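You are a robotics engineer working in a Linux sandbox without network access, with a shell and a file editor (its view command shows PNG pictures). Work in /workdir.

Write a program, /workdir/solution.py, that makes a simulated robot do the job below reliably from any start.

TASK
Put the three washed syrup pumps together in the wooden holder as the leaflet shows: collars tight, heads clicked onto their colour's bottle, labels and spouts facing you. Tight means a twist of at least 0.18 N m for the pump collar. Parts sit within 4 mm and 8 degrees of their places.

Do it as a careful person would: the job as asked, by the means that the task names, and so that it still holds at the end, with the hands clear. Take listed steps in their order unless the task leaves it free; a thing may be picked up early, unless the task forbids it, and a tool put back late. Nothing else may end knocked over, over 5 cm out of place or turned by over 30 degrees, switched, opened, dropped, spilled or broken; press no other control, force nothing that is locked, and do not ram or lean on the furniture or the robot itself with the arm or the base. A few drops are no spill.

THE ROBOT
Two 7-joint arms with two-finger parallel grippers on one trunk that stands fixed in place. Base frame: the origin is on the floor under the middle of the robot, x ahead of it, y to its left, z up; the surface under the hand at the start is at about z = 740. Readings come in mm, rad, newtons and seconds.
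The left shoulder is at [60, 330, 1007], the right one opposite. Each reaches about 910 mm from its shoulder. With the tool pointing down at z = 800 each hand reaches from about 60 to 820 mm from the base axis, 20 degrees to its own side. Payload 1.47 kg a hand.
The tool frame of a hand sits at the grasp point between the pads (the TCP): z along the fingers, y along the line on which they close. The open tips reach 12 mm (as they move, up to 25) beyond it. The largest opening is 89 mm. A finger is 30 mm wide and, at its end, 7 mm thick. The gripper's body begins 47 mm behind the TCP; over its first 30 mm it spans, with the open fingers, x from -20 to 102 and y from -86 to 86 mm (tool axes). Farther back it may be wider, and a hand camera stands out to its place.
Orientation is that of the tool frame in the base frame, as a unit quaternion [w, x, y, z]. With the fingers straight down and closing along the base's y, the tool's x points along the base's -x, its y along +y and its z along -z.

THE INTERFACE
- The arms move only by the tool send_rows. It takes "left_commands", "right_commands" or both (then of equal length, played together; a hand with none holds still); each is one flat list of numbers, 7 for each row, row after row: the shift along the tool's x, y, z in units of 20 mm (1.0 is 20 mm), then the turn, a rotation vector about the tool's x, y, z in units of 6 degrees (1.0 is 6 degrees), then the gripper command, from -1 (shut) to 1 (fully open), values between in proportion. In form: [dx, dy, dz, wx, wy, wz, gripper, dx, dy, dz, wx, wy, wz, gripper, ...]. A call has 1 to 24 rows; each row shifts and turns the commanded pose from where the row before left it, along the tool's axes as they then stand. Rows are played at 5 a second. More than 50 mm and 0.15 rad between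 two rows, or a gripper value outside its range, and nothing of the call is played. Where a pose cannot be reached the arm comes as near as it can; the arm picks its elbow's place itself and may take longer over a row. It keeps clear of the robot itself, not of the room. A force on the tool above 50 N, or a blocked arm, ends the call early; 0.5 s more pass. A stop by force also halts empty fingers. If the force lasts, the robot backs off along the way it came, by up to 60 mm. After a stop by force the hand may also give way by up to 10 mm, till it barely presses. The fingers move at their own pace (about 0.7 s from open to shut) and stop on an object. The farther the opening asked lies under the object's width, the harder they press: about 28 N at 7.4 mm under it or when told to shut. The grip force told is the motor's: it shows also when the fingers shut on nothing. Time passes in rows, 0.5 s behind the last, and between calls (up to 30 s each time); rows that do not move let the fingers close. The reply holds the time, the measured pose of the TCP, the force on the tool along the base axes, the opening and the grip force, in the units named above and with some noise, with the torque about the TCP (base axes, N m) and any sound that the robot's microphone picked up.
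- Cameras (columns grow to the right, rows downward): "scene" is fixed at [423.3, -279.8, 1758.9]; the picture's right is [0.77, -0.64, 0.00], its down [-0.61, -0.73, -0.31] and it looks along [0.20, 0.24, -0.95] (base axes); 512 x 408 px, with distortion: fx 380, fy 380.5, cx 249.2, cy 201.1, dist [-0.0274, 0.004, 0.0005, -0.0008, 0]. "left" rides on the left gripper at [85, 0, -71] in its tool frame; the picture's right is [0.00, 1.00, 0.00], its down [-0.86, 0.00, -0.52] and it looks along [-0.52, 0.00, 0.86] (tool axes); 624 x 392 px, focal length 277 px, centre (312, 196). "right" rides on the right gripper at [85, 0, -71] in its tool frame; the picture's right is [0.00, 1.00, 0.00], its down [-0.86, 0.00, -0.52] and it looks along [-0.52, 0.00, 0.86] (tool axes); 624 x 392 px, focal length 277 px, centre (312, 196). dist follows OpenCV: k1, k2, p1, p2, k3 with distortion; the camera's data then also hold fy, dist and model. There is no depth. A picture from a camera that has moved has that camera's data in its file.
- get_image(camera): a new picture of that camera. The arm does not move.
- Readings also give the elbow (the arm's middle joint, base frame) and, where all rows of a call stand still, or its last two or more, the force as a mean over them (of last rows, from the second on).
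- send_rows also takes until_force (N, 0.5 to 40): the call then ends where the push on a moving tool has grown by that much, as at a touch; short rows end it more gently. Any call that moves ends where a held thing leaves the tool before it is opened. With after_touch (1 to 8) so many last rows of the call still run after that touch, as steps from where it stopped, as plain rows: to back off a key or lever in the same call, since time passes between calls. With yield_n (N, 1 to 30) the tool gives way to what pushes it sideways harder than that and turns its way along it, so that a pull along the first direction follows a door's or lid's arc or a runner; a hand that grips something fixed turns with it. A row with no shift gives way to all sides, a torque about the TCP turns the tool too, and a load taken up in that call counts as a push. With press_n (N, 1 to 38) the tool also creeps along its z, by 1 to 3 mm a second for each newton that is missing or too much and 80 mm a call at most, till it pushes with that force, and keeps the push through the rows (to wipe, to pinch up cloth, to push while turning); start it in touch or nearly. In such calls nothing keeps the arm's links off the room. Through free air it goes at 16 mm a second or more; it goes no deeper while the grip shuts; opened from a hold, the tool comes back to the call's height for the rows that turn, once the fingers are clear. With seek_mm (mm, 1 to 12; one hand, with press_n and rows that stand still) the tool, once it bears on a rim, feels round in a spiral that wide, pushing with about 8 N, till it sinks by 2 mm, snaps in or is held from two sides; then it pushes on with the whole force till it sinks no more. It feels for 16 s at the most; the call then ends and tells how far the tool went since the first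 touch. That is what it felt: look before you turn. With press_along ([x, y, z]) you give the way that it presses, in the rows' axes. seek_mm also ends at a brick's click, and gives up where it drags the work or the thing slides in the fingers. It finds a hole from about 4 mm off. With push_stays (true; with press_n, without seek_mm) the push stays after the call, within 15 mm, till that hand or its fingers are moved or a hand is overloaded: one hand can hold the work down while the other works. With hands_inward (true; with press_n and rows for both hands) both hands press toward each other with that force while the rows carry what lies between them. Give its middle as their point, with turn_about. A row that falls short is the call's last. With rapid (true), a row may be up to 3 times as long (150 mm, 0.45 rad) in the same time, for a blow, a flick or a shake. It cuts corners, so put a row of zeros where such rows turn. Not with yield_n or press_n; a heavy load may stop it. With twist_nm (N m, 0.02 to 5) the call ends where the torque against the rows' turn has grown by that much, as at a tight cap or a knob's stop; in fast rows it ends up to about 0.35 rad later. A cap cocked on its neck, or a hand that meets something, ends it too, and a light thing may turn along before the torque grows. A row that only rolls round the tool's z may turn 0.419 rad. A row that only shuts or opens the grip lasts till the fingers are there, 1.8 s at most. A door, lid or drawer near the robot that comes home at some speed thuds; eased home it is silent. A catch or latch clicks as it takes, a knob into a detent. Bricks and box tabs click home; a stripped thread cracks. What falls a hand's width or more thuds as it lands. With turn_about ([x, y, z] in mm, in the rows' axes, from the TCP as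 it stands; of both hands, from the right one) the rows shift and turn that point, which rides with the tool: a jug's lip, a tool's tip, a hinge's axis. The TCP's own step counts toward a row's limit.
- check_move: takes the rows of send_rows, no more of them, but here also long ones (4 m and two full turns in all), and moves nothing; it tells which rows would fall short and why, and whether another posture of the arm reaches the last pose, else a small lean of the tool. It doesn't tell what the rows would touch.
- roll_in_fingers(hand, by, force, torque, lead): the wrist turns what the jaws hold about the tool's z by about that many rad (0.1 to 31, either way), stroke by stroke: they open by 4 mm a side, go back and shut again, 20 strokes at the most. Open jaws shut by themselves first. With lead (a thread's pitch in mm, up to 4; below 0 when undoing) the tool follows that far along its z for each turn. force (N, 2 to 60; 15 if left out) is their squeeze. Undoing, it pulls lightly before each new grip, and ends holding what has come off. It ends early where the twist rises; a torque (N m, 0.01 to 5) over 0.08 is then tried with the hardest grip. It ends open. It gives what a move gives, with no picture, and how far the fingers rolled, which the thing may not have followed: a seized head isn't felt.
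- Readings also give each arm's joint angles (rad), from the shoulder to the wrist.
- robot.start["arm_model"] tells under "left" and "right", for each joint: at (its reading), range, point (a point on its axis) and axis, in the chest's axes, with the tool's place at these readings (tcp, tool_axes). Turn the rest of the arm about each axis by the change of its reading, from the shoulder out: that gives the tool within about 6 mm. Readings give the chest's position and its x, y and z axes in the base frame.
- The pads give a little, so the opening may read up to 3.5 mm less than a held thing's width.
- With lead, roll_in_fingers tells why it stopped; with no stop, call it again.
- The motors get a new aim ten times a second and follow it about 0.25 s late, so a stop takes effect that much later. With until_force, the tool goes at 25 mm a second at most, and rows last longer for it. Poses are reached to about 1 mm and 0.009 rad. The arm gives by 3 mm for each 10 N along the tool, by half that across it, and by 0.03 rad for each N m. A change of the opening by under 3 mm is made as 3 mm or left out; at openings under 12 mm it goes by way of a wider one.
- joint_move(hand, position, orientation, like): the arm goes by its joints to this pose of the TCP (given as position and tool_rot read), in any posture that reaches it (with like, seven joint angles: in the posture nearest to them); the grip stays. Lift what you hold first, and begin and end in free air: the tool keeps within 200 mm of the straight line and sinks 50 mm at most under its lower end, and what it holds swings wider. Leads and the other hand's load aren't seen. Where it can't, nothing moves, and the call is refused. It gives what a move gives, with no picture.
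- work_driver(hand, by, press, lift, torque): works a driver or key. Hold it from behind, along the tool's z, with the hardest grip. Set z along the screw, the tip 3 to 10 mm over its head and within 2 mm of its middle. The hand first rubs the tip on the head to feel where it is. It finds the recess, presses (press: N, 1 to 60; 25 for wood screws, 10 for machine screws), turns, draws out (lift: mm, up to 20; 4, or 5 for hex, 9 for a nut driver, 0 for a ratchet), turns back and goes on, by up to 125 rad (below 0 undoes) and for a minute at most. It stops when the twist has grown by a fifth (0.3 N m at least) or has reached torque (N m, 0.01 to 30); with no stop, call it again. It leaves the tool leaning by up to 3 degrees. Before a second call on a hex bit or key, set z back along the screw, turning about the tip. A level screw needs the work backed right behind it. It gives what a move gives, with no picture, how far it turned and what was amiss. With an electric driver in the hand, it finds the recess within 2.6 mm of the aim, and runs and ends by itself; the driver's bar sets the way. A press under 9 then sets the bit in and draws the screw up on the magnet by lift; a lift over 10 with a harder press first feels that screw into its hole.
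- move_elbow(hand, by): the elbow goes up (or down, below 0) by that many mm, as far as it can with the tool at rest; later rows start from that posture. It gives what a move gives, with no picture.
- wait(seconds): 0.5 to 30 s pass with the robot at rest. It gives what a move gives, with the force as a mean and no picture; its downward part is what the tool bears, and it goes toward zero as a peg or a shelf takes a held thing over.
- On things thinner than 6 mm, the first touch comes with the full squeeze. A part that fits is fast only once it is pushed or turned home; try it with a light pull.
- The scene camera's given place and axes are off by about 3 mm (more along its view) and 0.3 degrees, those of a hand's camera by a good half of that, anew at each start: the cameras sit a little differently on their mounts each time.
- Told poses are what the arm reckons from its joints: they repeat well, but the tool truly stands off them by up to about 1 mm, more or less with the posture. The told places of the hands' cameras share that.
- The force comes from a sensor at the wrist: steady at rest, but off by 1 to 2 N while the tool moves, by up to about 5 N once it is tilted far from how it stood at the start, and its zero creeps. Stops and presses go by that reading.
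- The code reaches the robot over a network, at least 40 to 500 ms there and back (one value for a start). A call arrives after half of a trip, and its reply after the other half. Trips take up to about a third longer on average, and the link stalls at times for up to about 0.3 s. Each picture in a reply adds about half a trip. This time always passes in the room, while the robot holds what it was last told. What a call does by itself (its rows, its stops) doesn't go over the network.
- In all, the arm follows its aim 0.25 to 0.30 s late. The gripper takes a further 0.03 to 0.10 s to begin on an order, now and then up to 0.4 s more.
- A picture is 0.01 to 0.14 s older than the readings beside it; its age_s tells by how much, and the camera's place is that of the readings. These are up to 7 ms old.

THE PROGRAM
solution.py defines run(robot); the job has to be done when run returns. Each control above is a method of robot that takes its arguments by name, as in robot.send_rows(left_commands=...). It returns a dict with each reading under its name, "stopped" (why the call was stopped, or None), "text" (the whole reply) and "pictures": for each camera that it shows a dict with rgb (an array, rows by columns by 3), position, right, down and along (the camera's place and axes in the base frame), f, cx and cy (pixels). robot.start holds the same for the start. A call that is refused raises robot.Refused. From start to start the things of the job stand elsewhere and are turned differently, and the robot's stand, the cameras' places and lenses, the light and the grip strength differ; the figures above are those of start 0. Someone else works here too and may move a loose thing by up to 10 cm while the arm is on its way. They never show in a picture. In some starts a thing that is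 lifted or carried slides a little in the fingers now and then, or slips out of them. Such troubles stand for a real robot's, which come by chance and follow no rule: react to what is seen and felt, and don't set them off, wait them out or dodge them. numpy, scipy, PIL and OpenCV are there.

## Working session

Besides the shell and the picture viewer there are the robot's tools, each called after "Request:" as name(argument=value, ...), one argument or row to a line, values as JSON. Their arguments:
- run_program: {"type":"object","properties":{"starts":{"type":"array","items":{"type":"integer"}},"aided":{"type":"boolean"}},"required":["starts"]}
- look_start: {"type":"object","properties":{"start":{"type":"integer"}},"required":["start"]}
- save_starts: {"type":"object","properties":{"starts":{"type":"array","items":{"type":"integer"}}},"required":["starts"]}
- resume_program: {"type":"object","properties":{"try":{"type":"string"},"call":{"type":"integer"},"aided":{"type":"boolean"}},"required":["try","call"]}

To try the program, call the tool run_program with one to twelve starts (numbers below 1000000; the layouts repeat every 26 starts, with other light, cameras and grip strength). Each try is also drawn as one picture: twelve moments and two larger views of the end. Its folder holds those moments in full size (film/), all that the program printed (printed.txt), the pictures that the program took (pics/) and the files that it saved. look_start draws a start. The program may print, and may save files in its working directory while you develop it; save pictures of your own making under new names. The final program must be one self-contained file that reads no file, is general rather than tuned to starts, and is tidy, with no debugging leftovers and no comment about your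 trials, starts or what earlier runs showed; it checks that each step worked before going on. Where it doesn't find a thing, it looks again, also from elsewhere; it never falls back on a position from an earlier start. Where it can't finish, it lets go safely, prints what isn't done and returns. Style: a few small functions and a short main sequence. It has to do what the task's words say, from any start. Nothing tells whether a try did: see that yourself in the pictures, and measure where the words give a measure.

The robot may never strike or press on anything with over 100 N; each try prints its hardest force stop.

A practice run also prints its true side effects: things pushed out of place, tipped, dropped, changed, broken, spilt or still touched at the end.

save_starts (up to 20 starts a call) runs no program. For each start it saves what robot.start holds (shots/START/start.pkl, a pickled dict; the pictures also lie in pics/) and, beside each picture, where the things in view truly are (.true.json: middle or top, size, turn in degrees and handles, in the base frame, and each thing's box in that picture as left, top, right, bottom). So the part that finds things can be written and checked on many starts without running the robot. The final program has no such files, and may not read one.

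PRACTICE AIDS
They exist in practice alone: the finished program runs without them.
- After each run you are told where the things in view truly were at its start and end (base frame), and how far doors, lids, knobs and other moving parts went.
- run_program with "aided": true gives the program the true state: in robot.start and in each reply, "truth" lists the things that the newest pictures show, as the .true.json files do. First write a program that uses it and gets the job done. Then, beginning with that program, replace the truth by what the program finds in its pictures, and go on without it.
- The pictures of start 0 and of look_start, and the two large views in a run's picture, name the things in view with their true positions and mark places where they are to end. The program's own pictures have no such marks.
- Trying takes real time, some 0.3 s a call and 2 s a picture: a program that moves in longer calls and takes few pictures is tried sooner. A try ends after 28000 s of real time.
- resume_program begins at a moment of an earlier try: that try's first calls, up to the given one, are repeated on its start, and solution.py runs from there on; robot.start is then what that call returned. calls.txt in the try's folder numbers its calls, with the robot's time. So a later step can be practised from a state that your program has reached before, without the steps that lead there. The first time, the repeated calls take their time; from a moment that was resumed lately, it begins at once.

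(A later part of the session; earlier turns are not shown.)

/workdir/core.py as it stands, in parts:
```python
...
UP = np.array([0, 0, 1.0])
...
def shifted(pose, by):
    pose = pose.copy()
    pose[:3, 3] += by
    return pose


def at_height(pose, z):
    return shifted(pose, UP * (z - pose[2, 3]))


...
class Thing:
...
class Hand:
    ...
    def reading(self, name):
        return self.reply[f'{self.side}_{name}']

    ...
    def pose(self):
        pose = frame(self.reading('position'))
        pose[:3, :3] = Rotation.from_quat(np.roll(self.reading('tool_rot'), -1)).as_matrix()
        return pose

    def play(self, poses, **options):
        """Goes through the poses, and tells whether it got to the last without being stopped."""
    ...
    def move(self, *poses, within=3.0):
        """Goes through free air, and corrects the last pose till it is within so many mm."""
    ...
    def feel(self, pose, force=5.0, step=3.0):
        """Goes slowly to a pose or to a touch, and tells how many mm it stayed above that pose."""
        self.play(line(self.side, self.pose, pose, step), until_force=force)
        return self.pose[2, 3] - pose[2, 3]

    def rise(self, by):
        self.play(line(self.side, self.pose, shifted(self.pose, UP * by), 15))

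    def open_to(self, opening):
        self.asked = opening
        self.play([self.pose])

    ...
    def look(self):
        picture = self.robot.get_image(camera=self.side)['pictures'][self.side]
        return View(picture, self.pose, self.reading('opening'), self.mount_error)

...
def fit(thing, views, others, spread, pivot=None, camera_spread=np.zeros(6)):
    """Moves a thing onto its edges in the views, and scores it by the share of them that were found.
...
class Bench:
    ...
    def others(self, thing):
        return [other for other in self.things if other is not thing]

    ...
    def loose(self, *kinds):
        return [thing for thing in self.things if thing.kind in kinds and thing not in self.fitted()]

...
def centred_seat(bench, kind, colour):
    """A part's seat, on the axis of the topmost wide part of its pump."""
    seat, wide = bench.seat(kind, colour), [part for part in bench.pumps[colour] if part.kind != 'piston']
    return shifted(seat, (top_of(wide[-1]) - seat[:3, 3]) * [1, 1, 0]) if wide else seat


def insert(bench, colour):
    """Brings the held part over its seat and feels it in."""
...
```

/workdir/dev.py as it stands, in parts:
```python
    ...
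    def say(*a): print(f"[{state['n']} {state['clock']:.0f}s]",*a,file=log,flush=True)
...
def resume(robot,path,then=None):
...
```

Request:
run_program(
  starts=[302,303,304,305],
)

```text
start 302: the program ran to its end; ended at 1053 s after 532 calls; force stops 0; side effects: none; picture: runs/016_start302/film.png
truly, at the start (base frame, mm): vanilla pump bottle middle [748.0, -126.0, 803.0], turned 59.0 degrees; pump barrel middle [737.0, -304.0, 816.0], turned -103.0 degrees; pump piston middle [624.0, -392.0, 776.0], turned -96.0 degrees; cherry pump bottle middle [631.0, -59.0, 803.0], turned -166.0 degrees; pump barrel middle [726.0, -353.0, 816.0], turned -103.0 degrees; pump piston middle [619.0, -441.0, 776.0], turned -96.0 degrees; mint pump bottle middle [410.0, -176.0, 803.0], turned -165.0 degrees; pump barrel middle [715.0, -402.0, 816.0], turned -103.0 degrees; pump piston middle [614.0, -491.0, 776.0], turned -96.0 degrees; pump collar middle [742.0, 266.0, 753.0], turned 120.0 degrees; yellow pump head middle [643.0, -147.0, 752.0], turned 133.0 degrees; pump collar middle [446.0, 216.0, 753.0], turned -3.0 degrees; red pump head middle [658.0, 48.0, 752.0], turned -134.0 degrees; pump collar middle [410.0, 61.0, 753.0], turned 7.0 degrees; green pump head middle [754.0, 38.0, 752.0], turned 80.0 degrees; peg board middle [530.0, 80.0, 756.0], turned -90.0 degrees
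truly, at the end (base frame, mm): vanilla pump bottle middle [551.0, -110.0, 807.0], turned -89.0 degrees; cherry pump bottle middle [551.0, -199.0, 807.0], turned -89.0 degrees; mint pump bottle middle [550.0, -290.0, 807.0], turned -89.0 degrees; pump collar middle [550.0, -290.0, 868.0], turned 33.0 degrees; yellow pump head middle [533.0, -110.0, 912.0], turned -89.0 degrees; pump collar middle [551.0, -110.0, 868.0], turned -50.0 degrees; red pump head middle [532.0, -200.0, 913.0], turned -90.0 degrees; pump collar middle [551.0, -199.0, 868.0], turned -42.0 degrees; green pump head middle [532.0, -290.0, 913.0], turned -90.0 degrees
Setback: the piston is not where it was.

start 303: the program ran to its end; ended at 636 s after 374 calls; force stops 0; side effects: none; picture: runs/016_start303/film.png
truly, at the start (base frame, mm): vanilla pump bottle middle [882.0, 92.0, 803.0], turned 170.0 degrees; pump barrel middle [754.0, -329.0, 816.0], turned -91.0 degrees; pump piston middle [548.0, -432.0, 776.0], turned -117.0 degrees; cherry pump bottle middle [769.0, 176.0, 803.0], turned 72.0 degrees; pump barrel middle [753.0, -379.0, 816.0], turned -91.0 degrees; pump piston middle [526.0, -477.0, 776.0], turned -117.0 degrees; mint pump bottle middle [751.0, -219.0, 803.0], turned -137.0 degrees; pump barrel middle [751.0, -429.0, 816.0], turned -91.0 degrees; pump piston middle [503.0, -522.0, 776.0], turned -117.0 degrees; pump collar middle [663.0, -345.0, 753.0], turned -19.0 degrees; yellow pump head middle [582.0, 46.0, 754.0], turned 73.0 degrees; pump collar middle [757.0, -56.0, 753.0], turned 97.0 degrees; red pump head middle [566.0, 138.0, 752.0], turned -6.0 degrees; pump collar middle [731.0, 292.0, 753.0], turned -112.0 degrees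; green pump head middle [481.0, -29.0, 752.0], turned 172.0 degrees; peg board middle [602.0, 62.0, 756.0], turned -81.0 degrees
truly, at the end (base frame, mm): vanilla pump bottle middle [601.0, -109.0, 807.0], turned -90.0 degrees; pump barrel middle [754.0, -331.0, 816.0], turned -92.0 degrees; pump piston middle [548.0, -432.0, 776.0], turned -117.0 degrees; cherry pump bottle middle [600.0, -200.0, 807.0], turned -90.0 degrees; pump barrel middle [600.0, -200.0, 816.0], turned -10.0 degrees; pump piston middle [526.0, -477.0, 776.0], turned -117.0 degrees; mint pump bottle middle [639.0, -291.0, 801.0], turned -94.0 degrees; pump barrel middle [601.0, -110.0, 816.0], turned -9.0 degrees; pump piston middle [503.0, -522.0, 776.0], turned -117.0 degrees; pump collar middle [656.0, -550.0, 753.0], turned 172.0 degrees; yellow pump head middle [582.0, 46.0, 754.0], turned 73.0 degrees; pump collar middle [757.0, -56.0, 753.0], turned 97.0 degrees; red pump head middle [566.0, 138.0, 752.0], turned -6.0 degrees; pump collar middle [731.0, 292.0, 753.0], turned -112.0 degrees; green pump head middle [481.0, -29.0, 752.0], turned 172.0 degrees; piston holder middle [526.0, -477.0, 752.0], turned -117.0 degrees
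Setback: the bottle is not where it was.
Setback: the bottle is not where it was.
Setback: the bottle is not where it was.
Setback: the bottle is not where it was.
Not done: the yellow pump lacks its piston, collar, head.
Not done: the red pump lacks its piston, collar, head.
Not done: the green pump lacks its barrel, piston, collar, head.

start 304: the program ran to its end; ended at 1334 s after 564 calls; force stops 0; side effects: none; picture: runs/016_start304/film.png
truly, at the start (base frame, mm): vanilla pump bottle middle [637.0, 272.0, 803.0], turned 123.0 degrees; pump barrel middle [651.0, -305.0, 816.0], turned -79.0 degrees; pump piston middle [552.0, -460.0, 776.0], turned -107.0 degrees; cherry pump bottle middle [727.0, 17.0, 803.0], turned -104.0 degrees; pump barrel middle [661.0, -354.0, 816.0], turned -79.0 degrees; pump piston middle [538.0, -507.0, 776.0], turned -107.0 degrees; mint pump bottle middle [857.0, 86.0, 803.0], turned -74.0 degrees; pump barrel middle [670.0, -404.0, 816.0], turned -79.0 degrees; pump piston middle [524.0, -555.0, 776.0], turned -107.0 degrees; pump collar middle [685.0, -176.0, 753.0], turned -10.0 degrees; yellow pump head middle [560.0, 207.0, 752.0], turned -1.0 degrees; pump collar middle [652.0, -65.0, 753.0], turned 131.0 degrees; red pump head middle [479.0, 159.0, 752.0], turned -13.0 degrees; pump collar middle [348.0, -135.0, 753.0], turned 151.0 degrees; green pump head middle [475.0, -87.0, 752.0], turned -61.0 degrees; peg board middle [530.0, 80.0, 756.0], turned -90.0 degrees
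truly, at the end (base frame, mm): vanilla pump bottle middle [551.0, -109.0, 807.0], turned -90.0 degrees; pump piston middle [551.0, -109.0, 881.0], turned -57.0 degrees; cherry pump bottle middle [551.0, -199.0, 807.0], turned -90.0 degrees; pump piston middle [550.0, -290.0, 881.0], turned -77.0 degrees; mint pump bottle middle [550.0, -290.0, 807.0], turned -88.0 degrees; pump piston middle [551.0, -199.0, 881.0], turned -18.0 degrees; pump collar middle [550.0, -290.0, 868.0], turned -59.0 degrees; yellow pump head middle [533.0, -109.0, 913.0], turned -90.0 degrees; pump collar middle [551.0, -199.0, 868.0], turned 105.0 degrees; red pump head middle [533.0, -199.0, 913.0], turned -91.0 degrees; pump collar middle [551.0, -109.0, 868.0], turned 140.0 degrees; green pump head middle [475.0, -87.0, 752.0], turned -61.0 degrees; piston holder middle [538.0, -507.0, 752.0], turned -107.0 degrees
Setback: the collar is not where it was.
Setback: there is no way to take the head.
Setback: the fingers met something on their way to the head.
Setback: there is no way to take the head.
Not done: the green pump lacks its head.

start 305: the program ran to its end; ended at 759 s after 441 calls; force stops 0; side effects: none; picture: runs/016_start305/film.png
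truly, at the start (base frame, mm): vanilla pump bottle middle [711.0, 218.0, 803.0], turned 150.0 degrees; pump barrel middle [670.0, -306.0, 816.0], turned -79.0 degrees; pump piston middle [416.0, -444.0, 776.0], turned -62.0 degrees; cherry pump bottle middle [618.0, -63.0, 803.0], turned -97.0 degrees; pump barrel middle [679.0, -355.0, 816.0], turned -79.0 degrees; pump piston middle [440.0, -488.0, 776.0], turned -62.0 degrees; mint pump bottle middle [338.0, -65.0, 803.0], turned -110.0 degrees; pump barrel middle [689.0, -404.0, 816.0], turned -79.0 degrees; pump piston middle [464.0, -532.0, 776.0], turned -62.0 degrees; pump collar middle [846.0, 188.0, 753.0], turned 110.0 degrees; yellow pump head middle [467.0, -176.0, 752.0], turned 94.0 degrees; pump collar middle [697.0, -221.0, 753.0], turned 53.0 degrees; red pump head middle [690.0, -61.0, 752.0], turned 177.0 degrees; pump collar middle [709.0, 50.0, 753.0], turned 80.0 degrees; green pump head middle [588.0, 29.0, 764.0], turned 80.0 degrees; peg board middle [557.0, 76.0, 756.0], turned -91.0 degrees
truly, at the end (base frame, mm): vanilla pump bottle middle [550.0, -110.0, 807.0], turned -89.0 degrees; pump barrel middle [550.0, -199.0, 816.0], turned -55.0 degrees; pump piston middle [550.0, -110.0, 881.0], turned -21.0 degrees; cherry pump bottle middle [550.0, -200.0, 807.0], turned -90.0 degrees; pump piston middle [550.0, -289.0, 881.0], turned -40.0 degrees; mint pump bottle middle [551.0, -289.0, 807.0], turned -90.0 degrees; pump barrel middle [551.0, -289.0, 816.0], turned -59.0 degrees; pump piston middle [550.0, -199.0, 881.0], turned -20.0 degrees; pump collar middle [846.0, 188.0, 753.0], turned 110.0 degrees; yellow pump head middle [467.0, -176.0, 752.0], turned 94.0 degrees;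 pump collar middle [697.0, -221.0, 753.0], turned 53.0 degrees; red pump head middle [690.0, -61.0, 752.0], turned 177.0 degrees; pump collar middle [550.0, -110.0, 868.0], turned 53.0 degrees; green pump head middle [588.0, 29.0, 764.0], turned 80.0 degrees; piston holder middle [440.0, -488.0, 752.0], turned -62.0 degrees
Setback: the fingers met something on their way to the collar.
Setback: the fingers met something on their way to the collar.
Setback: the fingers met something on their way to the collar.
Setback: the fingers met something on their way to the collar.
Not done: the yellow pump lacks its head.
Not done: the red pump lacks its collar, head.
Not done: the green pump lacks its collar, head.
```

```bash
cd /workdir/runs && cat > ../lg.sh <<'EOF'
#!/bin/bash
# lg.sh RUN before after : context of the first troubles
f=$(ls -d /workdir/runs/$1*|tail -1)/log.txt
grep -v '^\S* \S*  *! None *$' $f | grep -B${2:-6} -A${3:-0} -m${4:-1} TROUBLE | cut -c1-170
EOF
chmod +x ../lg.sh; echo 302; ../lg.sh 016_start302 4 22; echo 303; grep -n "green" 016_start303/log.txt | head; grep -A22 -m1 "insert green" 016_start303/log.txt | cut -c1-170
```

```text
302
[219 356s]   fit#42 inspect piston 0.55 top [ 552.5 -200.2  915. ] d [ 0.2 -0.3  2. ] r [0.2 0.  0.1] tilt 0.2 yaw -140
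[219 356s] mount piston:None@[ 625.5 -394.5  744.2]
[219 356s] take piston:None@[ 625.5 -394.5  744.2] grip(right,w10,o30,c5)
[221 360s]   fit#43 take piston 0.48 top [ 625.5 -392.8  808.2] d [0.  1.6 0. ] r [-0.1 -0.1  0. ] tilt 0.2 yaw 84
[221 360s] TROUBLE the piston is not where it was
[221 360s] survey
[247 396s]   fit#44 locate_holder holder 0.79 top [ 551.7 -203.   740. ] d [ 0.2 -2.8  0. ] r [0. 0. 0.] tilt 0.0 yaw -0
[247 396s]   fit#45 survey rack 0.77 top [ 620.  -443.8  740. ] d [-0.1  0.   0. ] r [0. 0. 0.] tilt 0.0 yaw 84
[247 396s]   fit#46 survey board 0.78 top [531.7  80.  740. ] d [ 0.  -0.1  0. ] r [0. 0. 0.] tilt 0.0 yaw -90
[247 396s]   fit#47 survey piston 0.72 top [ 624.7 -394.4  808.5] d [-0.9  0.   0.3] r [ 0.1  0.1 -0. ] tilt 0.1 yaw 84
[247 396s]   fit#48 survey collar 0.92 top [743.8 266.2 766.8] d [-0.2 -0.  -0.2] r [0. 0. 0.] tilt 0.0 yaw -1
[247 396s]   fit#49 survey collar 0.70 top [411.4  60.  766.3] d [ 0.2 -0.5 -0.5] r [0. 0. 0.] tilt 0.0 yaw -1
[247 396s]   fit#50 survey collar 0.88 top [447.8 215.7 766.9] d [-0.1 -0.   0.1] r [0. 0. 0.] tilt 0.0 yaw -1
[247 396s]   fit#51 survey head 0.67 top [ 631.4 -163.3  766.4] d [ 0.5 -2.4  2.6] r [ 0.3 -0.2 -0.3] tilt 1.4 yaw 43
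[247 396s]   fit#52 survey head 0.76 top [672.3  35.1 763.6] d [-0.3  0.6 -0.5] r [-0.3 -0.6  0.4] tilt 1.4 yaw 135
[247 396s]   fit#53 survey head 0.92 top [737.5  40.9 763.9] d [-0.1  0.3  0.1] r [ 0.5  0.2 -0.1] tilt 0.8 yaw -10
[247 396s] seek
[247 396s] mount piston:None@[ 624.5 -394.3  744.5]
[247 396s] take piston:None@[ 624.5 -394.3  744.5] grip(right,w10,o30,c5)
[249 401s]   fit#54 take piston 0.55 top [ 625.4 -394.9  808.5] d [ 0.8 -0.5  0. ] r [-0. -0. -0.] tilt 0.1 yaw 84
[251 403s]   fit#55 take piston 0.71 top [ 625.3 -395.3  808.5] d [-0.2 -0.4  0. ] r [ 0.1 -0.   0. ] tilt 0.1 yaw 84
[255 409s]   feel [ 624.8 -394.4  804.9] err [-0.4 -0.7  0.5] F [ 0.  -0.3  0.2] op 29.6 [-66.  10.  -0.]
[256 410s]   open 0 -> 10.0 [ 624.9 -394.   805.3] F [ 0.3 -0.6  0.5]
[257 411s] insert green
[259 415s]   fit#56 see_held piston 0.48 top [ 517.1 -300.3  995.9] d [-0.   0.  -1.2] r [ 0.  -0.1  0. ] tilt 0.6 yaw 160
[259 415s]   fit#57 insert barrel 0.80 top [ 551.6 -292.1  879. ] d [ 0.9 -1.1  0. ] r [ 0.2  0.2 -0. ] tilt 0.4 yaw 20
[265 423s]   feel [ 550.3 -292.1  935.8] err [ 0.3  0.4 -1.1] F [ 0.1 -0.4  0.5] op 10.0 [10. 10.  0.]
303
22:[35 56s]   find head head:green@[476.6 -47.5 741. ] 0.87 tilt 1 yaw 81
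62:[95 179s] mount bottle:green@[ 750.1 -219.4  740.1]
63:[95 179s] find_label bottle:green@[ 750.1 -219.4  740.1]
64:[95 179s] relay bottle:green@[ 750.1 -219.4  740.1] [ 599.3 -289.7  744. ]
65:[95 179s] take bottle:green@[ 750.1 -219.4  740.1] grip(right,w49,o69,c7)
75:[110 207s] find_label bottle:green@[ 455.6 -224.3  740. ]
76:[110 207s] take bottle:green@[ 455.6 -224.3  740. ] grip(right,w49,o69,c3)
81:[118 218s] insert green
87:[128 233s] inspect bottle:green@[ 599.6 -289.5  744.1] green
147:[222 394s] insert green
[118 218s] insert green
[120 222s]   fit#20 see_held bottle 0.68 top [ 599.7 -325.1 1019.3] d [ 1.2 -0.4 -0.5] r [0.  0.1 0.1] tilt 0.2 yaw 180
[120 222s]   fit#21 insert holder 0.98 top [ 599.5 -199.5  740. ] d [0.1 0.3 0. ] r [ 0.  0. -0.] tilt 0.0 yaw -0
[126 230s]   feel [ 599.7 -291.   863.2] err [ 0.3 -0.   0.2] F [-0.3  0.4  0. ] op 50.5 [90.  0.  0.]
[127 232s]   feel [ 599.7 -291.   835.7] err [-0.   0.2  0.1] F [-0.3  0.6  0.3] op 50.5 [90. -0. -0.]
[128 233s]   open 69 -> 69.2 [ 599.7 -290.8  835.8] F [-0.3  0.7  0.4]
[128 233s] inspect bottle:green@[ 599.6 -289.5  744.1] green
[130 235s]   fit#22 inspect bottle 0.81 top [ 599.3 -290.1  869.7] d [-0.1 -0.6 -0.3] r [ 0.7 -0.   0.6] tilt 0.7 yaw -180
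[130 235s] mount bottle:yellow@[881.5  92.  740.3]
[130 235s] find_label bottle:yellow@[881.5  92.  740.3]
[130 235s] relay bottle:yellow@[881.5  92.  740.3] [ 599.6 -109.5  744. ]
[130 235s] take bottle:yellow@[881.5  92.  740.3] grip(left,w49,o69,c20)
[133 247s]   fit#23 take bottle 0.81 top [881.7  92.  866.6] d [0.2 0.  0.3] r [ 0.   0.  -0.2] tilt 0.0 yaw 79
[135 248s]   fit#24 take bottle 0.87 top [881.7  92.1 867. ] d [0.1 0.1 0.5] r [ 0.   0.  -0.7] tilt 0.0 yaw 78
[139 256s]   feel [876.   93.3 835.5] err [ 0.2  0.  -0.1] F [-0.2  0.1  0. ] op 68.8 [-12.  50.  -0.]
[140 257s]   open 0 -> 50.0 [875.6  93.3 834.6] F [-0.4  0.1 -0.2]
[141 259s] set_down left [455.  100.5 740. ]
[143 263s]   fit#25 see_held bottle 0.97 top [ 454.7   99.2 1015.3] d [-2.  -0.3  2.3] r [-0.2  0.7 -0.1] tilt 0.6 yaw 60
[149 275s]    ! touch 
[149 275s]   feel [449.2 104.5 832.6] err [-1.6  0.5  5.5] F [-0.6  0.3  0.8] op 50.0 [-30.  50.  -0.]
[150 276s]   open 69 -> 69.2 [447.8 105.2 838.1] F [-0.2  0.1 -0.2]
[150 276s] find_label bottle:yellow@[453.8 101.  740. ]
[150 276s] take bottle:yellow@[453.8 101.  740. ] grip(right,w49,o69,c4)
```

```bash
cd /workdir/runs && sed -n '147,185p' 016_start303/log.txt | grep -v "find \|! None" | cut -c1-170 | head -30; grep -h "fit#.*see_held\|fit#.*inspect\|fit#.* insert\|fit#.* take" 016_*/log.txt | awk '{k=$4" "$5; s[k]=s[k]" "$6} END{for(k in s) print k, s[k]}' | sort | cut -c1-200
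```

```text
[222 394s] insert green
[224 396s]   fit#40 see_held barrel 0.76 top [ 563.8 -290.  1021.6] d [-1.4  0.6  0.9] r [-0.3  1.1 -0.1] tilt 1.1 yaw 0
[224 396s]   fit#41 insert bottle 0.79 top [ 599.4 -289.7  870. ] d [0.  0.4 0. ] r [-0.  0. -0.] tilt 0.7 yaw -180
[230 404s]   feel [ 598.2 -289.7 1012.6] err [ 0.8  0.3 -0.6] F [-0.7  0.9  0.3] op 27.2 [ 0. 19.  0.]
[232 412s]    ! touch 
[232 412s]   feel [ 598.2 -289.7  905.6] err [-0.8  1.2 13. ] F [-0.8  0.6  0. ] op 27.2 [-0. 19.  1.]
[235 415s]   fit#42 see_held barrel 0.68 top [ 564.5 -290.  1021.7] d [ 0.2  1.1 -0.1] r [-0.  -1.3 -0.1] tilt 1.2 yaw 0
[235 415s]   fit#43 insert bottle 0.15 top [ 598.8 -289.5  870. ] d [-0.5  0.2  0. ] r [-0. -0. -0.] tilt 0.7 yaw -180
[235 415s] TROUBLE the bottle is not where it was
[235 415s] set_down right [ 751.8 -330.   753.8]
[237 418s]   fit#44 see_held barrel 0.66 top [ 752.6 -329.6 1021.5] d [-0.2  0.6  0.1] r [ 0. -2. -0.] tilt 2.7 yaw -1
[243 430s]    ! touch 
[243 430s]   feel [ 750.6 -330.6  896.2] err [-0.3  0.1  2.5] F [-0.8  0.7  0.3] op 27.2 [-1. 22.  0.]
[244 431s]   open 47 -> 46.8 [ 751.4 -330.2  898.8] F [-0.8  0.6  0.2]
[244 431s] survey
[270 468s]   fit#45 locate_holder holder 0.82 top [ 599.5 -199.7  740. ] d [0.2 0.1 0. ] r [ 0.  0. -0.] tilt 0.0 yaw -0
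[270 468s]   fit#46 survey barrel 0.86 top [ 753.8 -330.7  878.4] d [ 1.2 -0.9 -0.4] r [ 0.1 -0.1  0. ] tilt 0.3 yaw -1
[270 468s]   fit#47 survey rack 0.85 top [ 525.2 -476.4  740. ] d [-0.2 -0.1  0. ] r [0. 0. 0.] tilt 0.0 yaw 63
[270 468s]   fit#48 survey board 0.87 top [601.1  62.1 740. ] d [ 0.  -0.4  0. ] r [0.  0.  0.1] tilt 0.0 yaw -81
[270 468s]   fit#49 survey piston 0.82 top [ 524.8 -476.7  807.6] d [-0.1 -0.1 -0.2] r [0.1 0.  0. ] tilt 0.0 yaw 63
[270 468s]   fit#50 survey piston 0.75 top [ 502.5 -521.5  807.8] d [ 0.1 -0.3 -0.1] r [ 0.2 -0.1 -0. ] tilt 0.3 yaw 63
[270 468s]   fit#51 survey piston 0.82 top [ 547.6 -432.2  807.7] d [-0.  -0.2 -0.2] r [ 0.  0. -0.] tilt 0.1 yaw 63
[270 468s]   fit#52 survey collar 0.93 top [730.9 291.6 767.3] d [-0.2 -0.3  0.1] r [0. 0. 0.] tilt 0.0 yaw -1
[270 468s]   fit#53 survey collar 0.92 top [ 654.6 -550.   766.6] d [ 0.   0.1 -0.4] r [0. 0. 0.] tilt 0.3 yaw -171
[270 468s]   fit#54 survey collar 0.93 top [757.1 -56.6 767. ] d [0.3 0.  0.2] r [0. 0. 0.] tilt 0.0 yaw -1
[270 468s]   fit#55 survey head 0.87 top [563.7  51.7 765.3] d [ 0.1 -0.2  0.1] r [ 0.  -1.8  0.1] tilt 5.8 yaw -17
[270 468s]   fit#56 survey head 0.82 top [567.7 156.1 765. ] d [ 0.1 -0.4  0.1] r [ 0.4  0.  -0. ] tilt 0.8 yaw -96
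[270 468s]   fit#57 survey head 0.80 top [477.4 -47.1 765. ] d [ 0.6  0.1 -0. ] r [0.1 0.8 0.5] tilt 1.3 yaw 81
[270 468s] seek
[270 468s] mount barrel:None@[ 753.7 -331.4  753.4]
insert barrel  0.86 0.83 0.80 0.91 0.91 0.88 0.85 0.81 0.83 0.90 0.94 0.91 0.86 0.80 0.85 0.94
insert bottle  0.83 0.85 0.73 0.90 0.91 0.79 0.15 0.15 0.08 0.10 0.76 0.70 0.70 0.80 0.77 0.78
insert collar  0.76 0.83 0.78 0.83 0.74 0.75
insert holder  0.98 0.97 0.93 0.83 0.98 0.84 0.96 0.97 0.85 0.90 0.98 0.90
inspect barrel  0.92 0.90 0.83 0.94 0.94 0.88 0.88 0.89 0.89 0.87 0.92
inspect bottle  0.89 0.83 0.89 0.85 0.81 0.77 0.83 0.80 0.88 0.88 0.87 0.82
inspect collar  0.82 0.85 0.90 0.86 0.88 0.90 0.82
inspect head  0.71 0.79 0.65 0.73 0.69
inspect piston  0.65 0.55 0.75 0.70 0.73 0.53 0.71 0.62 0.72
see_held barrel  0.75 0.67 0.75 0.74 0.75 0.76 0.68 0.66 0.74 0.54 0.70 0.63 0.73 0.68 0.75 0.67 0.65 0.67 0.68 0.69
see_held bottle  0.70 0.72 0.70 0.70 0.62 0.80 0.55 0.68 0.97 0.68 0.51 0.70 0.40 0.77 0.49 0.64 0.79 0.68 0.65 0.67
see_held collar  0.84 0.86 0.76 0.83 0.88 0.80 0.87 0.86 0.85 0.85
see_held head  0.77 0.78 0.81 0.83 0.89 0.70 0.40 0.82 0.34 0.83
see_held piston  0.70 0.46 0.48 0.43 0.78 0.61 0.82 0.56 0.55
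take barrel  0.92 0.90 0.89 0.84 0.89 0.79 0.80 0.80 0.82 0.87 0.85 0.95 0.92 0.93 0.93
take bottle  0.77 0.78 0.85 0.84 0.84 0.83 0.82 0.82 0.77 0.78 0.66 0.70 0.75 0.78 0.71 0.72 0.81 0.87 0.66 0.73 0.79 0.84 0.92 0.86 0.76 0.77 0.86 0.89 0.85 0.89 0.86 0.88 0.86 0.85 0.90 0.87 0.70 0.
take collar  0.81 0.85 0.78 0.74 0.85 0.83 0.80 0.80 0.81 0.87 0.82 0.31 0.81 0.85 0.79 0.81 0.82 0.82 0.87 0.86 0.78 0.83 0.78 0.84 0.77 0.84 0.78 0.85 0.80 0.86
take head  0.92 0.81 0.91 0.83 0.85 0.75 0.83 0.82 0.89 0.77 0.90 0.83 0.89 0.79 0.84 0.67 0.90 0.83 0.79 0.81
take piston  0.63 0.72 0.64 0.73 0.48 0.55 0.71 0.66 0.78 0.59 0.75 0.61 0.79 0.68 0.82 0.64 0.79 0.63 0.78
```

View /workdir/runs/016_start303/film.png

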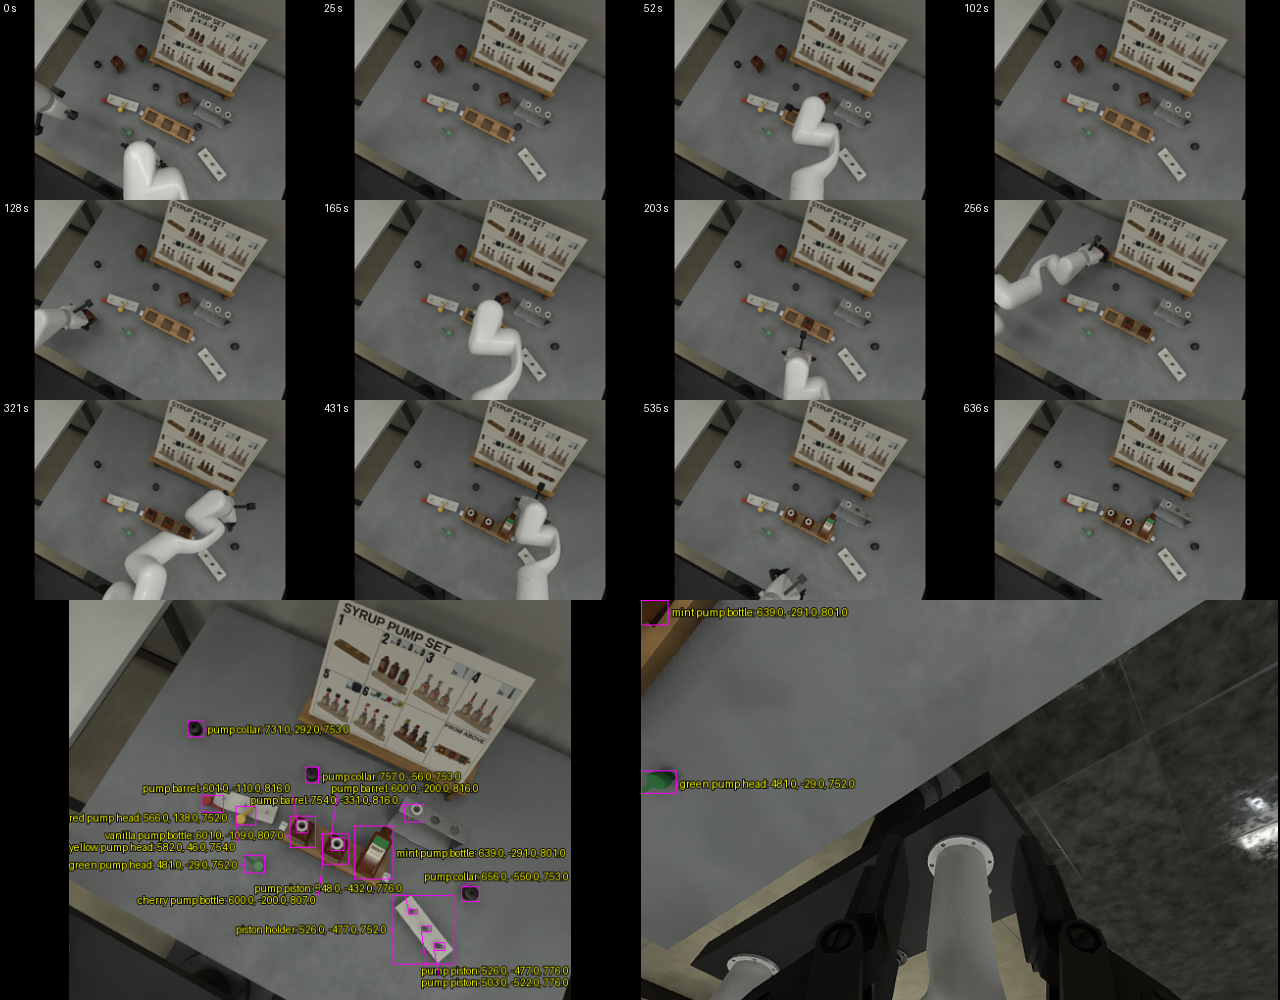

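```bash
cd /workdir && ls runs/016_start303 | grep state | tr '\n' ' ' && cat > solution.py <<'EOF'
import sys
sys.path.insert(0,'/workdir')
import dev,core,numpy as np
from core import *
def then(b,say):
    h=b.right;h.asked=0;p=h.pose
    goal=p.copy();goal[:2,3]=598.2,-289.7
    h.move(at_height(goal,945),within=1)
    for z in np.arange(943,890,-2.5):
        h.play([at_height(goal,z)]*3)
        say(h.pose[:3,3],np.array(h.reading('wrist_force')),np.round(h.reading('torque'),2).tolist(),h.reading('opening'))
        if h.reading('wrist_force')[2]>15: break
    h.look()
    for k in range(6):
        h.play([shifted(h.pose,UP*6)]*3);say('up',h.pose[:3,3],np.array(h.reading('wrist_force')));h.look()
def run(robot): dev.resume(robot,'016_start303/state0.pkl',then)
EOF
cp $(ls runs/016_start303/state*.pkl | head -1) runs/016_start303/state0.pkl
```

```text
state130.pkl state174.pkl state193.pkl state213.pkl state270.pkl state313.pkl state356.pkl state50.pkl state95.pkl 
```

Request:
resume_program(
  try="016_start303",
  call=230,
)

```text
start 303: the program ran to its end; ended at 439 s after 34 calls; force stops 0; side effects: sy barrel is still touched; picture: runs/017_start303/film.png
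truly, at the start (base frame, mm): vanilla pump bottle middle [882.0, 92.0, 803.0], turned 170.0 degrees; pump barrel middle [754.0, -329.0, 816.0], turned -91.0 degrees; pump piston middle [548.0, -432.0, 776.0], turned -117.0 degrees; cherry pump bottle middle [769.0, 176.0, 803.0], turned 72.0 degrees; pump barrel middle [753.0, -379.0, 816.0], turned -91.0 degrees; pump piston middle [526.0, -477.0, 776.0], turned -117.0 degrees; mint pump bottle middle [751.0, -219.0, 803.0], turned -137.0 degrees; pump barrel middle [751.0, -429.0, 816.0], turned -91.0 degrees; pump piston middle [503.0, -522.0, 776.0], turned -117.0 degrees; pump collar middle [663.0, -345.0, 753.0], turned -19.0 degrees; yellow pump head middle [582.0, 46.0, 754.0], turned 73.0 degrees; pump collar middle [757.0, -56.0, 753.0], turned 97.0 degrees; red pump head middle [566.0, 138.0, 752.0], turned -6.0 degrees; pump collar middle [731.0, 292.0, 753.0], turned -112.0 degrees; green pump head middle [481.0, -29.0, 752.0], turned 172.0 degrees; peg board middle [602.0, 62.0, 756.0], turned -81.0 degrees
truly, at the end (base frame, mm): vanilla pump bottle middle [601.0, -109.0, 807.0], turned -90.0 degrees; pump barrel middle [606.0, -289.0, 846.0], turned -91.0 degrees; pump piston middle [548.0, -432.0, 776.0], turned -117.0 degrees; cherry pump bottle middle [600.0, -200.0, 807.0], turned -90.0 degrees; pump barrel middle [600.0, -200.0, 816.0], turned -10.0 degrees; pump piston middle [526.0, -477.0, 776.0], turned -117.0 degrees; mint pump bottle middle [601.0, -289.0, 834.0], turned -90.0 degrees; pump barrel middle [601.0, -110.0, 816.0], turned -9.0 degrees; pump piston middle [503.0, -522.0, 776.0], turned -117.0 degrees; pump collar middle [656.0, -550.0, 753.0], turned 172.0 degrees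; yellow pump head middle [582.0, 46.0, 754.0], turned 73.0 degrees; pump collar middle [757.0, -56.0, 753.0], turned 97.0 degrees; red pump head middle [566.0, 138.0, 752.0], turned -6.0 degrees; pump collar middle [731.0, 292.0, 753.0], turned -112.0 degrees; green pump head middle [481.0, -29.0, 752.0], turned 172.0 degrees; drying stand middle [753.0, -379.0, 805.0], turned -91.0 degrees
```

```bash
cd /workdir && grep -v "! None" $(ls -d runs/017*)/log.txt | cut -d']' -f2- | cut -c1-120
```

```text
 [ 598.8 -290.2  943.4] [-0.7  0.5  0.2] [-0.08, -0.09, -0.02] 27.2
 [ 598.2 -289.3  940.5] [-1.   0.6  0.1] [-0.08, -0.13, -0.03] 27.2
 [ 598.  -289.3  937.8] [-0.5  0.5  0.1] [-0.08, -0.07, -0.02] 27.2
 [ 598.5 -290.2  935.6] [-0.7  0.5  0.2] [-0.09, -0.09, -0.03] 27.2
 [ 597.5 -289.2  933.3] [-0.8  0.5  0.3] [-0.08, -0.1, -0.02] 27.2
 [ 598.  -290.1  930.2] [-0.8  0.5  0. ] [-0.07, -0.11, -0.02] 27.2
 [ 599.2 -289.6  928.3] [-0.6  0.6  0.1] [-0.09, -0.08, -0.03] 27.2
 [ 597.7 -290.   925.1] [-0.6  0.8  0.1] [-0.12, -0.08, -0.04] 27.2
 [ 597.5 -289.3  923.1] [-0.8  0.5  0. ] [-0.07, -0.11, -0.02] 27.2
 [ 598.7 -290.1  920.7] [-0.4  0.5  0.3] [-0.07, -0.04, -0.02] 27.2
 [ 598.3 -289.   917.7] [-1.   0.7  1.7] [-0.03, -0.14, -0.02] 27.2
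 [ 599.3 -289.2  917.9] [-1.4  1.5  3.7] [-0.01, -0.14, -0.02] 27.2
 [ 597.  -290.4  910.2] [-0.8  0.7  0.1] [-0.1, -0.1, -0.03] 27.2
 [ 598.1 -289.6  911.5] [-1.   0.5  0.6] [-0.09, -0.14, -0.03] 27.2
 [ 599.8 -290.   911.5] [-1.4 -0.3  6. ] [-0.02, -0.17, -0.03] 27.2
 [ 596.7 -289.5  901. ] [-0.6  0.2  0.2] [-0.03, -0.07, -0.01] 27.2
 [ 598.1 -290.   903.2] [-0.6  0.7  0.3] [-0.1, -0.07, -0.03] 27.2
 [ 598.8 -289.2  902. ] [-1.2 -0.1  2.7] [-0.12, -0.13, -0.04] 27.2
 [ 598.9 -289.6  901. ] [-1.3  0.1  6.6] [-0.17, -0.16, -0.04] 27.2
 [ 599.9 -289.7  900.8] [-3.8 -0.8 16.3] [-0.14, -0.08, 0.0] 27.2
 up [ 597.4 -289.7  900.5] [-1.5  0.5  6.4]
 up [ 597.3 -289.4  903.2] [-0.7  0.5 -0.4]
 up [ 597.1 -289.6  909.2] [-0.7  0.4 -0.3]
 up [ 597.3 -290.6  915.6] [-0.8  0.5 -0.7]
 up [ 596.9 -289.6  921.7] [-0.5  0.7 -0.5]
 up [ 596.8 -289.5  927.6] [-0.5  0.6 -0.5]
```

```bash
cd /workdir && cat > solution.py <<'EOF'
import sys
sys.path.insert(0,'/workdir')
import dev,core,numpy as np
from core import *
def then(b,say):
    h=b.right;h.asked=0;p=h.pose
    goal=p.copy();goal[:2,3]=598.2,-289.7
    part=b.loose('barrel')[0];seat=centred_seat(b,'barrel','green')
    for off in [(0,0),(4,0),(-3,0),(0,3),(2,-3),(-4,2),(6,0)]:
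        g=shifted(goal,(*off,0))
        h.move(at_height(g,935),within=0.5)
        h.feel(at_height(g,900),force=3,step=3)
        h.open_to(47)
        h.move(at_height(shifted(goal,(-35,0,0)),h.pose[2,3]+0) if 0 else at_height(g,940))
        seen=Thing('barrel',seat);fit(seen,[h.look()],b.others(part),(1,1,8,2,2,0))
        h.move(at_height(goal,915),within=0.5);h.feel(at_height(goal,887.6));h.open_to(0);h.rise(45)
def run(robot): dev.resume(robot,'016_start303/state213.pkl',then)
EOF
```

```text
(no output)
```

Request:
resume_program(
  try="016_start303",
  call=230,
)

```text
start 303: the program ran to its end; ended at 518 s after 87 calls; force stops 0; side effects: sy barrel is still touched; sy bottle is still touched; picture: runs/018_start303/film.png
truly, at the start (base frame, mm): vanilla pump bottle middle [882.0, 92.0, 803.0], turned 170.0 degrees; pump barrel middle [754.0, -329.0, 816.0], turned -91.0 degrees; pump piston middle [548.0, -432.0, 776.0], turned -117.0 degrees; cherry pump bottle middle [769.0, 176.0, 803.0], turned 72.0 degrees; pump barrel middle [753.0, -379.0, 816.0], turned -91.0 degrees; pump piston middle [526.0, -477.0, 776.0], turned -117.0 degrees; mint pump bottle middle [751.0, -219.0, 803.0], turned -137.0 degrees; pump barrel middle [751.0, -429.0, 816.0], turned -91.0 degrees; pump piston middle [503.0, -522.0, 776.0], turned -117.0 degrees; pump collar middle [663.0, -345.0, 753.0], turned -19.0 degrees; yellow pump head middle [582.0, 46.0, 754.0], turned 73.0 degrees; pump collar middle [757.0, -56.0, 753.0], turned 97.0 degrees; red pump head middle [566.0, 138.0, 752.0], turned -6.0 degrees; pump collar middle [731.0, 292.0, 753.0], turned -112.0 degrees; green pump head middle [481.0, -29.0, 752.0], turned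 172.0 degrees; peg board middle [602.0, 62.0, 756.0], turned -81.0 degrees
truly, at the end (base frame, mm): vanilla pump bottle middle [601.0, -109.0, 807.0], turned -90.0 degrees; pump barrel middle [600.0, -290.0, 862.0], turned -117.0 degrees; pump piston middle [548.0, -432.0, 776.0], turned -117.0 degrees; cherry pump bottle middle [600.0, -200.0, 807.0], turned -90.0 degrees; pump barrel middle [600.0, -200.0, 816.0], turned -10.0 degrees; pump piston middle [526.0, -477.0, 776.0], turned -117.0 degrees; mint pump bottle middle [600.0, -290.0, 852.0], turned -90.0 degrees; pump barrel middle [601.0, -110.0, 816.0], turned -9.0 degrees; pump piston middle [503.0, -522.0, 776.0], turned -117.0 degrees; pump collar middle [656.0, -550.0, 753.0], turned 172.0 degrees; yellow pump head middle [582.0, 46.0, 754.0], turned 73.0 degrees; pump collar middle [757.0, -56.0, 753.0], turned 97.0 degrees; red pump head middle [566.0, 138.0, 752.0], turned -6.0 degrees; pump collar middle [731.0, 292.0, 753.0], turned -112.0 degrees; green pump head middle [481.0, -29.0, 752.0], turned 172.0 degrees; drying stand middle [753.0, -379.0, 805.0], turned -91.0 degrees
```

```bash
cd /workdir && grep -v "! None\|open 47" $(ls -d runs/018*)/log.txt | cut -d']' -f2- | cut -c1-130
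```

```text
    ! touch 
   feel [ 598.2 -289.7  900. ] err [ 0.3  1.2 18.4] F [-0.8  0.7  0.2] op 27.2 [ 0. 19.  0.]
   feel [ 598.2 -289.7  887.6] err [ 0.   0.3 -0.5] F [-0.8  0.9  0.3] op 46.8 [ 0. 19.  0.]
   open 0 -> 28.0 [ 598.4 -289.6  887.3] F [-0.6  0.5  0.3]
   feel [ 602.2 -289.7  900. ] err [ 0.3 -0.4 -0.3] F [-0.8  0.4 -0.2] op 28.0 [ 0. 19.  0.]
   feel [ 598.2 -289.7  887.6] err [-0.2  0.3  0.4] F [-0.5  0.6  0. ] op 46.8 [ 0. 19.  0.]
   open 0 -> 28.0 [ 597.9 -289.5  888.1] F [-0.7  0.7  0.1]
   feel [ 595.2 -289.7  900. ] err [ 0.5 -0.2  0.9] F [-0.7  0.7 -0.4] op 28.0 [ 0. 19.  0.]
   feel [ 598.2 -289.7  887.6] err [-0.1 -0.5  0.1] F [-0.9  0.5  0.2] op 46.8 [-0. 19.  0.]
   open 0 -> 28.0 [ 597.9 -290.1  887.7] F [-0.9  0.4  0.1]
    ! touch 
   feel [ 598.2 -286.7  900. ] err [ 0.5  0.  16.4] F [-1.   0.2 -0.2] op 28.0 [-0. 19.  0.]
   feel [ 598.2 -289.7  887.6] err [-0.7 -0.6 -0.3] F [-0.4  0.8  0. ] op 46.8 [ 0. 19.  1.]
   open 0 -> 28.0 [ 597.5 -290.5  887.4] F [-1.5  1.   1.3]
   feel [ 600.2 -292.7  900. ] err [0.5 0.4 0.8] F [-0.7  2.6 -0.3] op 28.0 [ 0. 19.  1.]
   feel [ 598.2 -289.7  887.6] err [0.  0.4 0.3] F [-0.6  0.7  0. ] op 46.8 [-0. 19.  0.]
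   open 0 -> 28.0 [ 598.  -289.6  887.7] F [-0.6  0.4  0. ]
   feel [ 594.2 -287.7  900. ] err [ 0.1 -0.4  0.2] F [-0.4 -0.7 -0.2] op 28.0 [ 0. 19.  0.]
   feel [ 598.2 -289.7  887.6] err [-0.4 -0.4  0. ] F [-0.2  0.6  0.4] op 46.8 [ 0. 19.  0.]
   open 0 -> 28.0 [ 597.9 -289.4  887.6] F [-0.7  0.5  0.2]
    ! stopped in row 4 (right hand): the held thing left the tool; 
    ! touch 
   feel [ 604.2 -289.7  900. ] err [-0.5  0.   3.2] F [-0.2  0.5  0.4] op 0.0 [-0. 19.  0.]
   feel [ 598.2 -289.7  887.6] err [0.7 0.2 0.2] F [-0.4  0.3  0.4] op 46.8 [ 0. 19.  0.]
   open 0 -> 28.0 [ 598.8 -289.5  887.9] F [-0.4  0.6  0.5]
```

```bash
cd /workdir && sed -i 's/at_height(goal,887.6)/at_height(goal,901.5)/; s/h.rise(45)/h.rise(34)/; s/;fit(seen/;core.fit(seen/; s/at_height(g,900),force=3/at_height(g,908),force=3/; s/at_height(g,940))/at_height(g,960))/' solution.py
```

```text
(no output)
```

Request:
resume_program(
  try="016_start303",
  call=230,
)

```text
start 303: the program ran to its end; ended at 511 s after 88 calls; force stops 0; side effects: sy barrel is still touched; picture: runs/019_start303/film.png
truly, at the start (base frame, mm): vanilla pump bottle middle [882.0, 92.0, 803.0], turned 170.0 degrees; pump barrel middle [754.0, -329.0, 816.0], turned -91.0 degrees; pump piston middle [548.0, -432.0, 776.0], turned -117.0 degrees; cherry pump bottle middle [769.0, 176.0, 803.0], turned 72.0 degrees; pump barrel middle [753.0, -379.0, 816.0], turned -91.0 degrees; pump piston middle [526.0, -477.0, 776.0], turned -117.0 degrees; mint pump bottle middle [751.0, -219.0, 803.0], turned -137.0 degrees; pump barrel middle [751.0, -429.0, 816.0], turned -91.0 degrees; pump piston middle [503.0, -522.0, 776.0], turned -117.0 degrees; pump collar middle [663.0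, -345.0, 753.0], turned -19.0 degrees; yellow pump head middle [582.0, 46.0, 754.0], turned 73.0 degrees; pump collar middle [757.0, -56.0, 753.0], turned 97.0 degrees; red pump head middle [566.0, 138.0, 752.0], turned -6.0 degrees; pump collar middle [731.0, 292.0, 753.0], turned -112.0 degrees; green pump head middle [481.0, -29.0, 752.0], turned 172.0 degrees; peg board middle [602.0, 62.0, 756.0], turned -81.0 degrees
truly, at the end (base frame, mm): vanilla pump bottle middle [601.0, -109.0, 807.0], turned -90.0 degrees; pump barrel middle [601.0, -290.0, 851.0], turned -87.0 degrees; pump piston middle [548.0, -432.0, 776.0], turned -117.0 degrees; cherry pump bottle middle [600.0, -200.0, 807.0], turned -90.0 degrees; pump barrel middle [600.0, -200.0, 816.0], turned -10.0 degrees; pump piston middle [526.0, -477.0, 776.0], turned -117.0 degrees; mint pump bottle middle [600.0, -289.0, 807.0], turned -90.0 degrees; pump barrel middle [601.0, -110.0, 816.0], turned -9.0 degrees; pump piston middle [503.0, -522.0, 776.0], turned -117.0 degrees; pump collar middle [656.0, -550.0, 753.0], turned 172.0 degrees; yellow pump head middle [582.0, 46.0, 754.0], turned 73.0 degrees; pump collar middle [757.0, -56.0, 753.0], turned 97.0 degrees; red pump head middle [566.0, 138.0, 752.0], turned -6.0 degrees; pump collar middle [731.0, 292.0, 753.0], turned -112.0 degrees; green pump head middle [481.0, -29.0, 752.0], turned 172.0 degrees; drying stand middle [753.0, -379.0, 805.0], turned -91.0 degrees
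```

```bash
cd /workdir && grep -v "! None\|open 47\|901.5\|touch" $(ls -d runs/019*)/log.txt | cut -d']' -f2- | cut -c1-130
```

```text
   feel [ 598.2 -289.7  908. ] err [0.8 0.7 4.1] F [-0.6  0.6  0.1] op 27.2 [ 0. 19.  0.]
   fit#1 then barrel 0.80 top [ 600.3 -289.4  879.6] d [1.  0.7 0.6] r [-0.6  0.7 -0. ] tilt 0.9 yaw 180
   open 0 -> 27.2 [ 598.8 -289.3  902.2] F [-0.5  0.5  0.5]
   feel [ 602.2 -289.7  908. ] err [-0.3 -0.1  0.1] F [-0.6  0.6  0.2] op 27.2 [ 0. 19.  0.]
   fit#2 then barrel 0.80 top [ 600.1 -290.3  879.9] d [ 0.8 -0.2  0.9] r [0.1 0.4 0. ] tilt 0.4 yaw 180
   open 0 -> 27.2 [ 598.4 -289.7  900.8] F [-0.5  0.7  0.4]
   feel [ 595.2 -289.7  908. ] err [0.9 0.5 0.5] F [-0.5  0.1  2. ] op 27.2 [-0. 19.  0.]
   fit#3 then barrel 0.76 top [ 599.5 -290.3  879.9] d [ 0.2 -0.2  0.9] r [0.1 0.4 0. ] tilt 0.4 yaw 180
   feel [ 598.2 -286.7  908. ] err [ 0.1 -0.4 13.2] F [-0.7  0.5  0.1] op 27.2 [ 0. 19.  0.]
   fit#4 then barrel 0.80 top [ 598.9 -289.6  879.7] d [-0.4  0.5  0.7] r [-0.4 -0.3 -0. ] tilt 0.5 yaw 180
   open 0 -> 27.2 [ 598.7 -289.8  900.7] F [-1.   0.8  0. ]
   feel [ 600.2 -292.7  908. ] err [ 0.1 -0.4 -1.2] F [-0.5  0.8  0.1] op 27.2 [ 0. 19.  0.]
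   fit#5 then barrel 0.78 top [ 600.  -289.8  879.6] d [0.7 0.3 0.6] r [-0.3  0.5 -0. ] tilt 0.6 yaw 180
   open 0 -> 27.2 [ 597.9 -290.   901. ] F [-0.5  0.6  0.4]
   feel [ 594.2 -287.7  908. ] err [-0.3  0.8  0.2] F [-0.5  0.3 -0.1] op 27.2 [ 0. 19.  0.]
   fit#6 then barrel 0.73 top [ 600.5 -289.7  880. ] d [1.2 0.4 1. ] r [-0.4  1.1 -0. ] tilt 1.1 yaw 180
   open 0 -> 27.2 [ 597.9 -289.3  902.1] F [-0.5  0.3  0.2]
   feel [ 604.2 -289.7  908. ] err [-0.1  0.5 -0.8] F [-0.4  0.6  0.2] op 27.2 [ 0. 19.  1.]
   fit#7 then barrel 0.76 top [ 599.9 -289.3  879.6] d [0.6 0.8 0.6] r [-0.6  0.3  0. ] tilt 0.7 yaw 180
   open 0 -> 27.2 [ 598.3 -289.8  901.2] F [-0.5  0.4  0.2]
```

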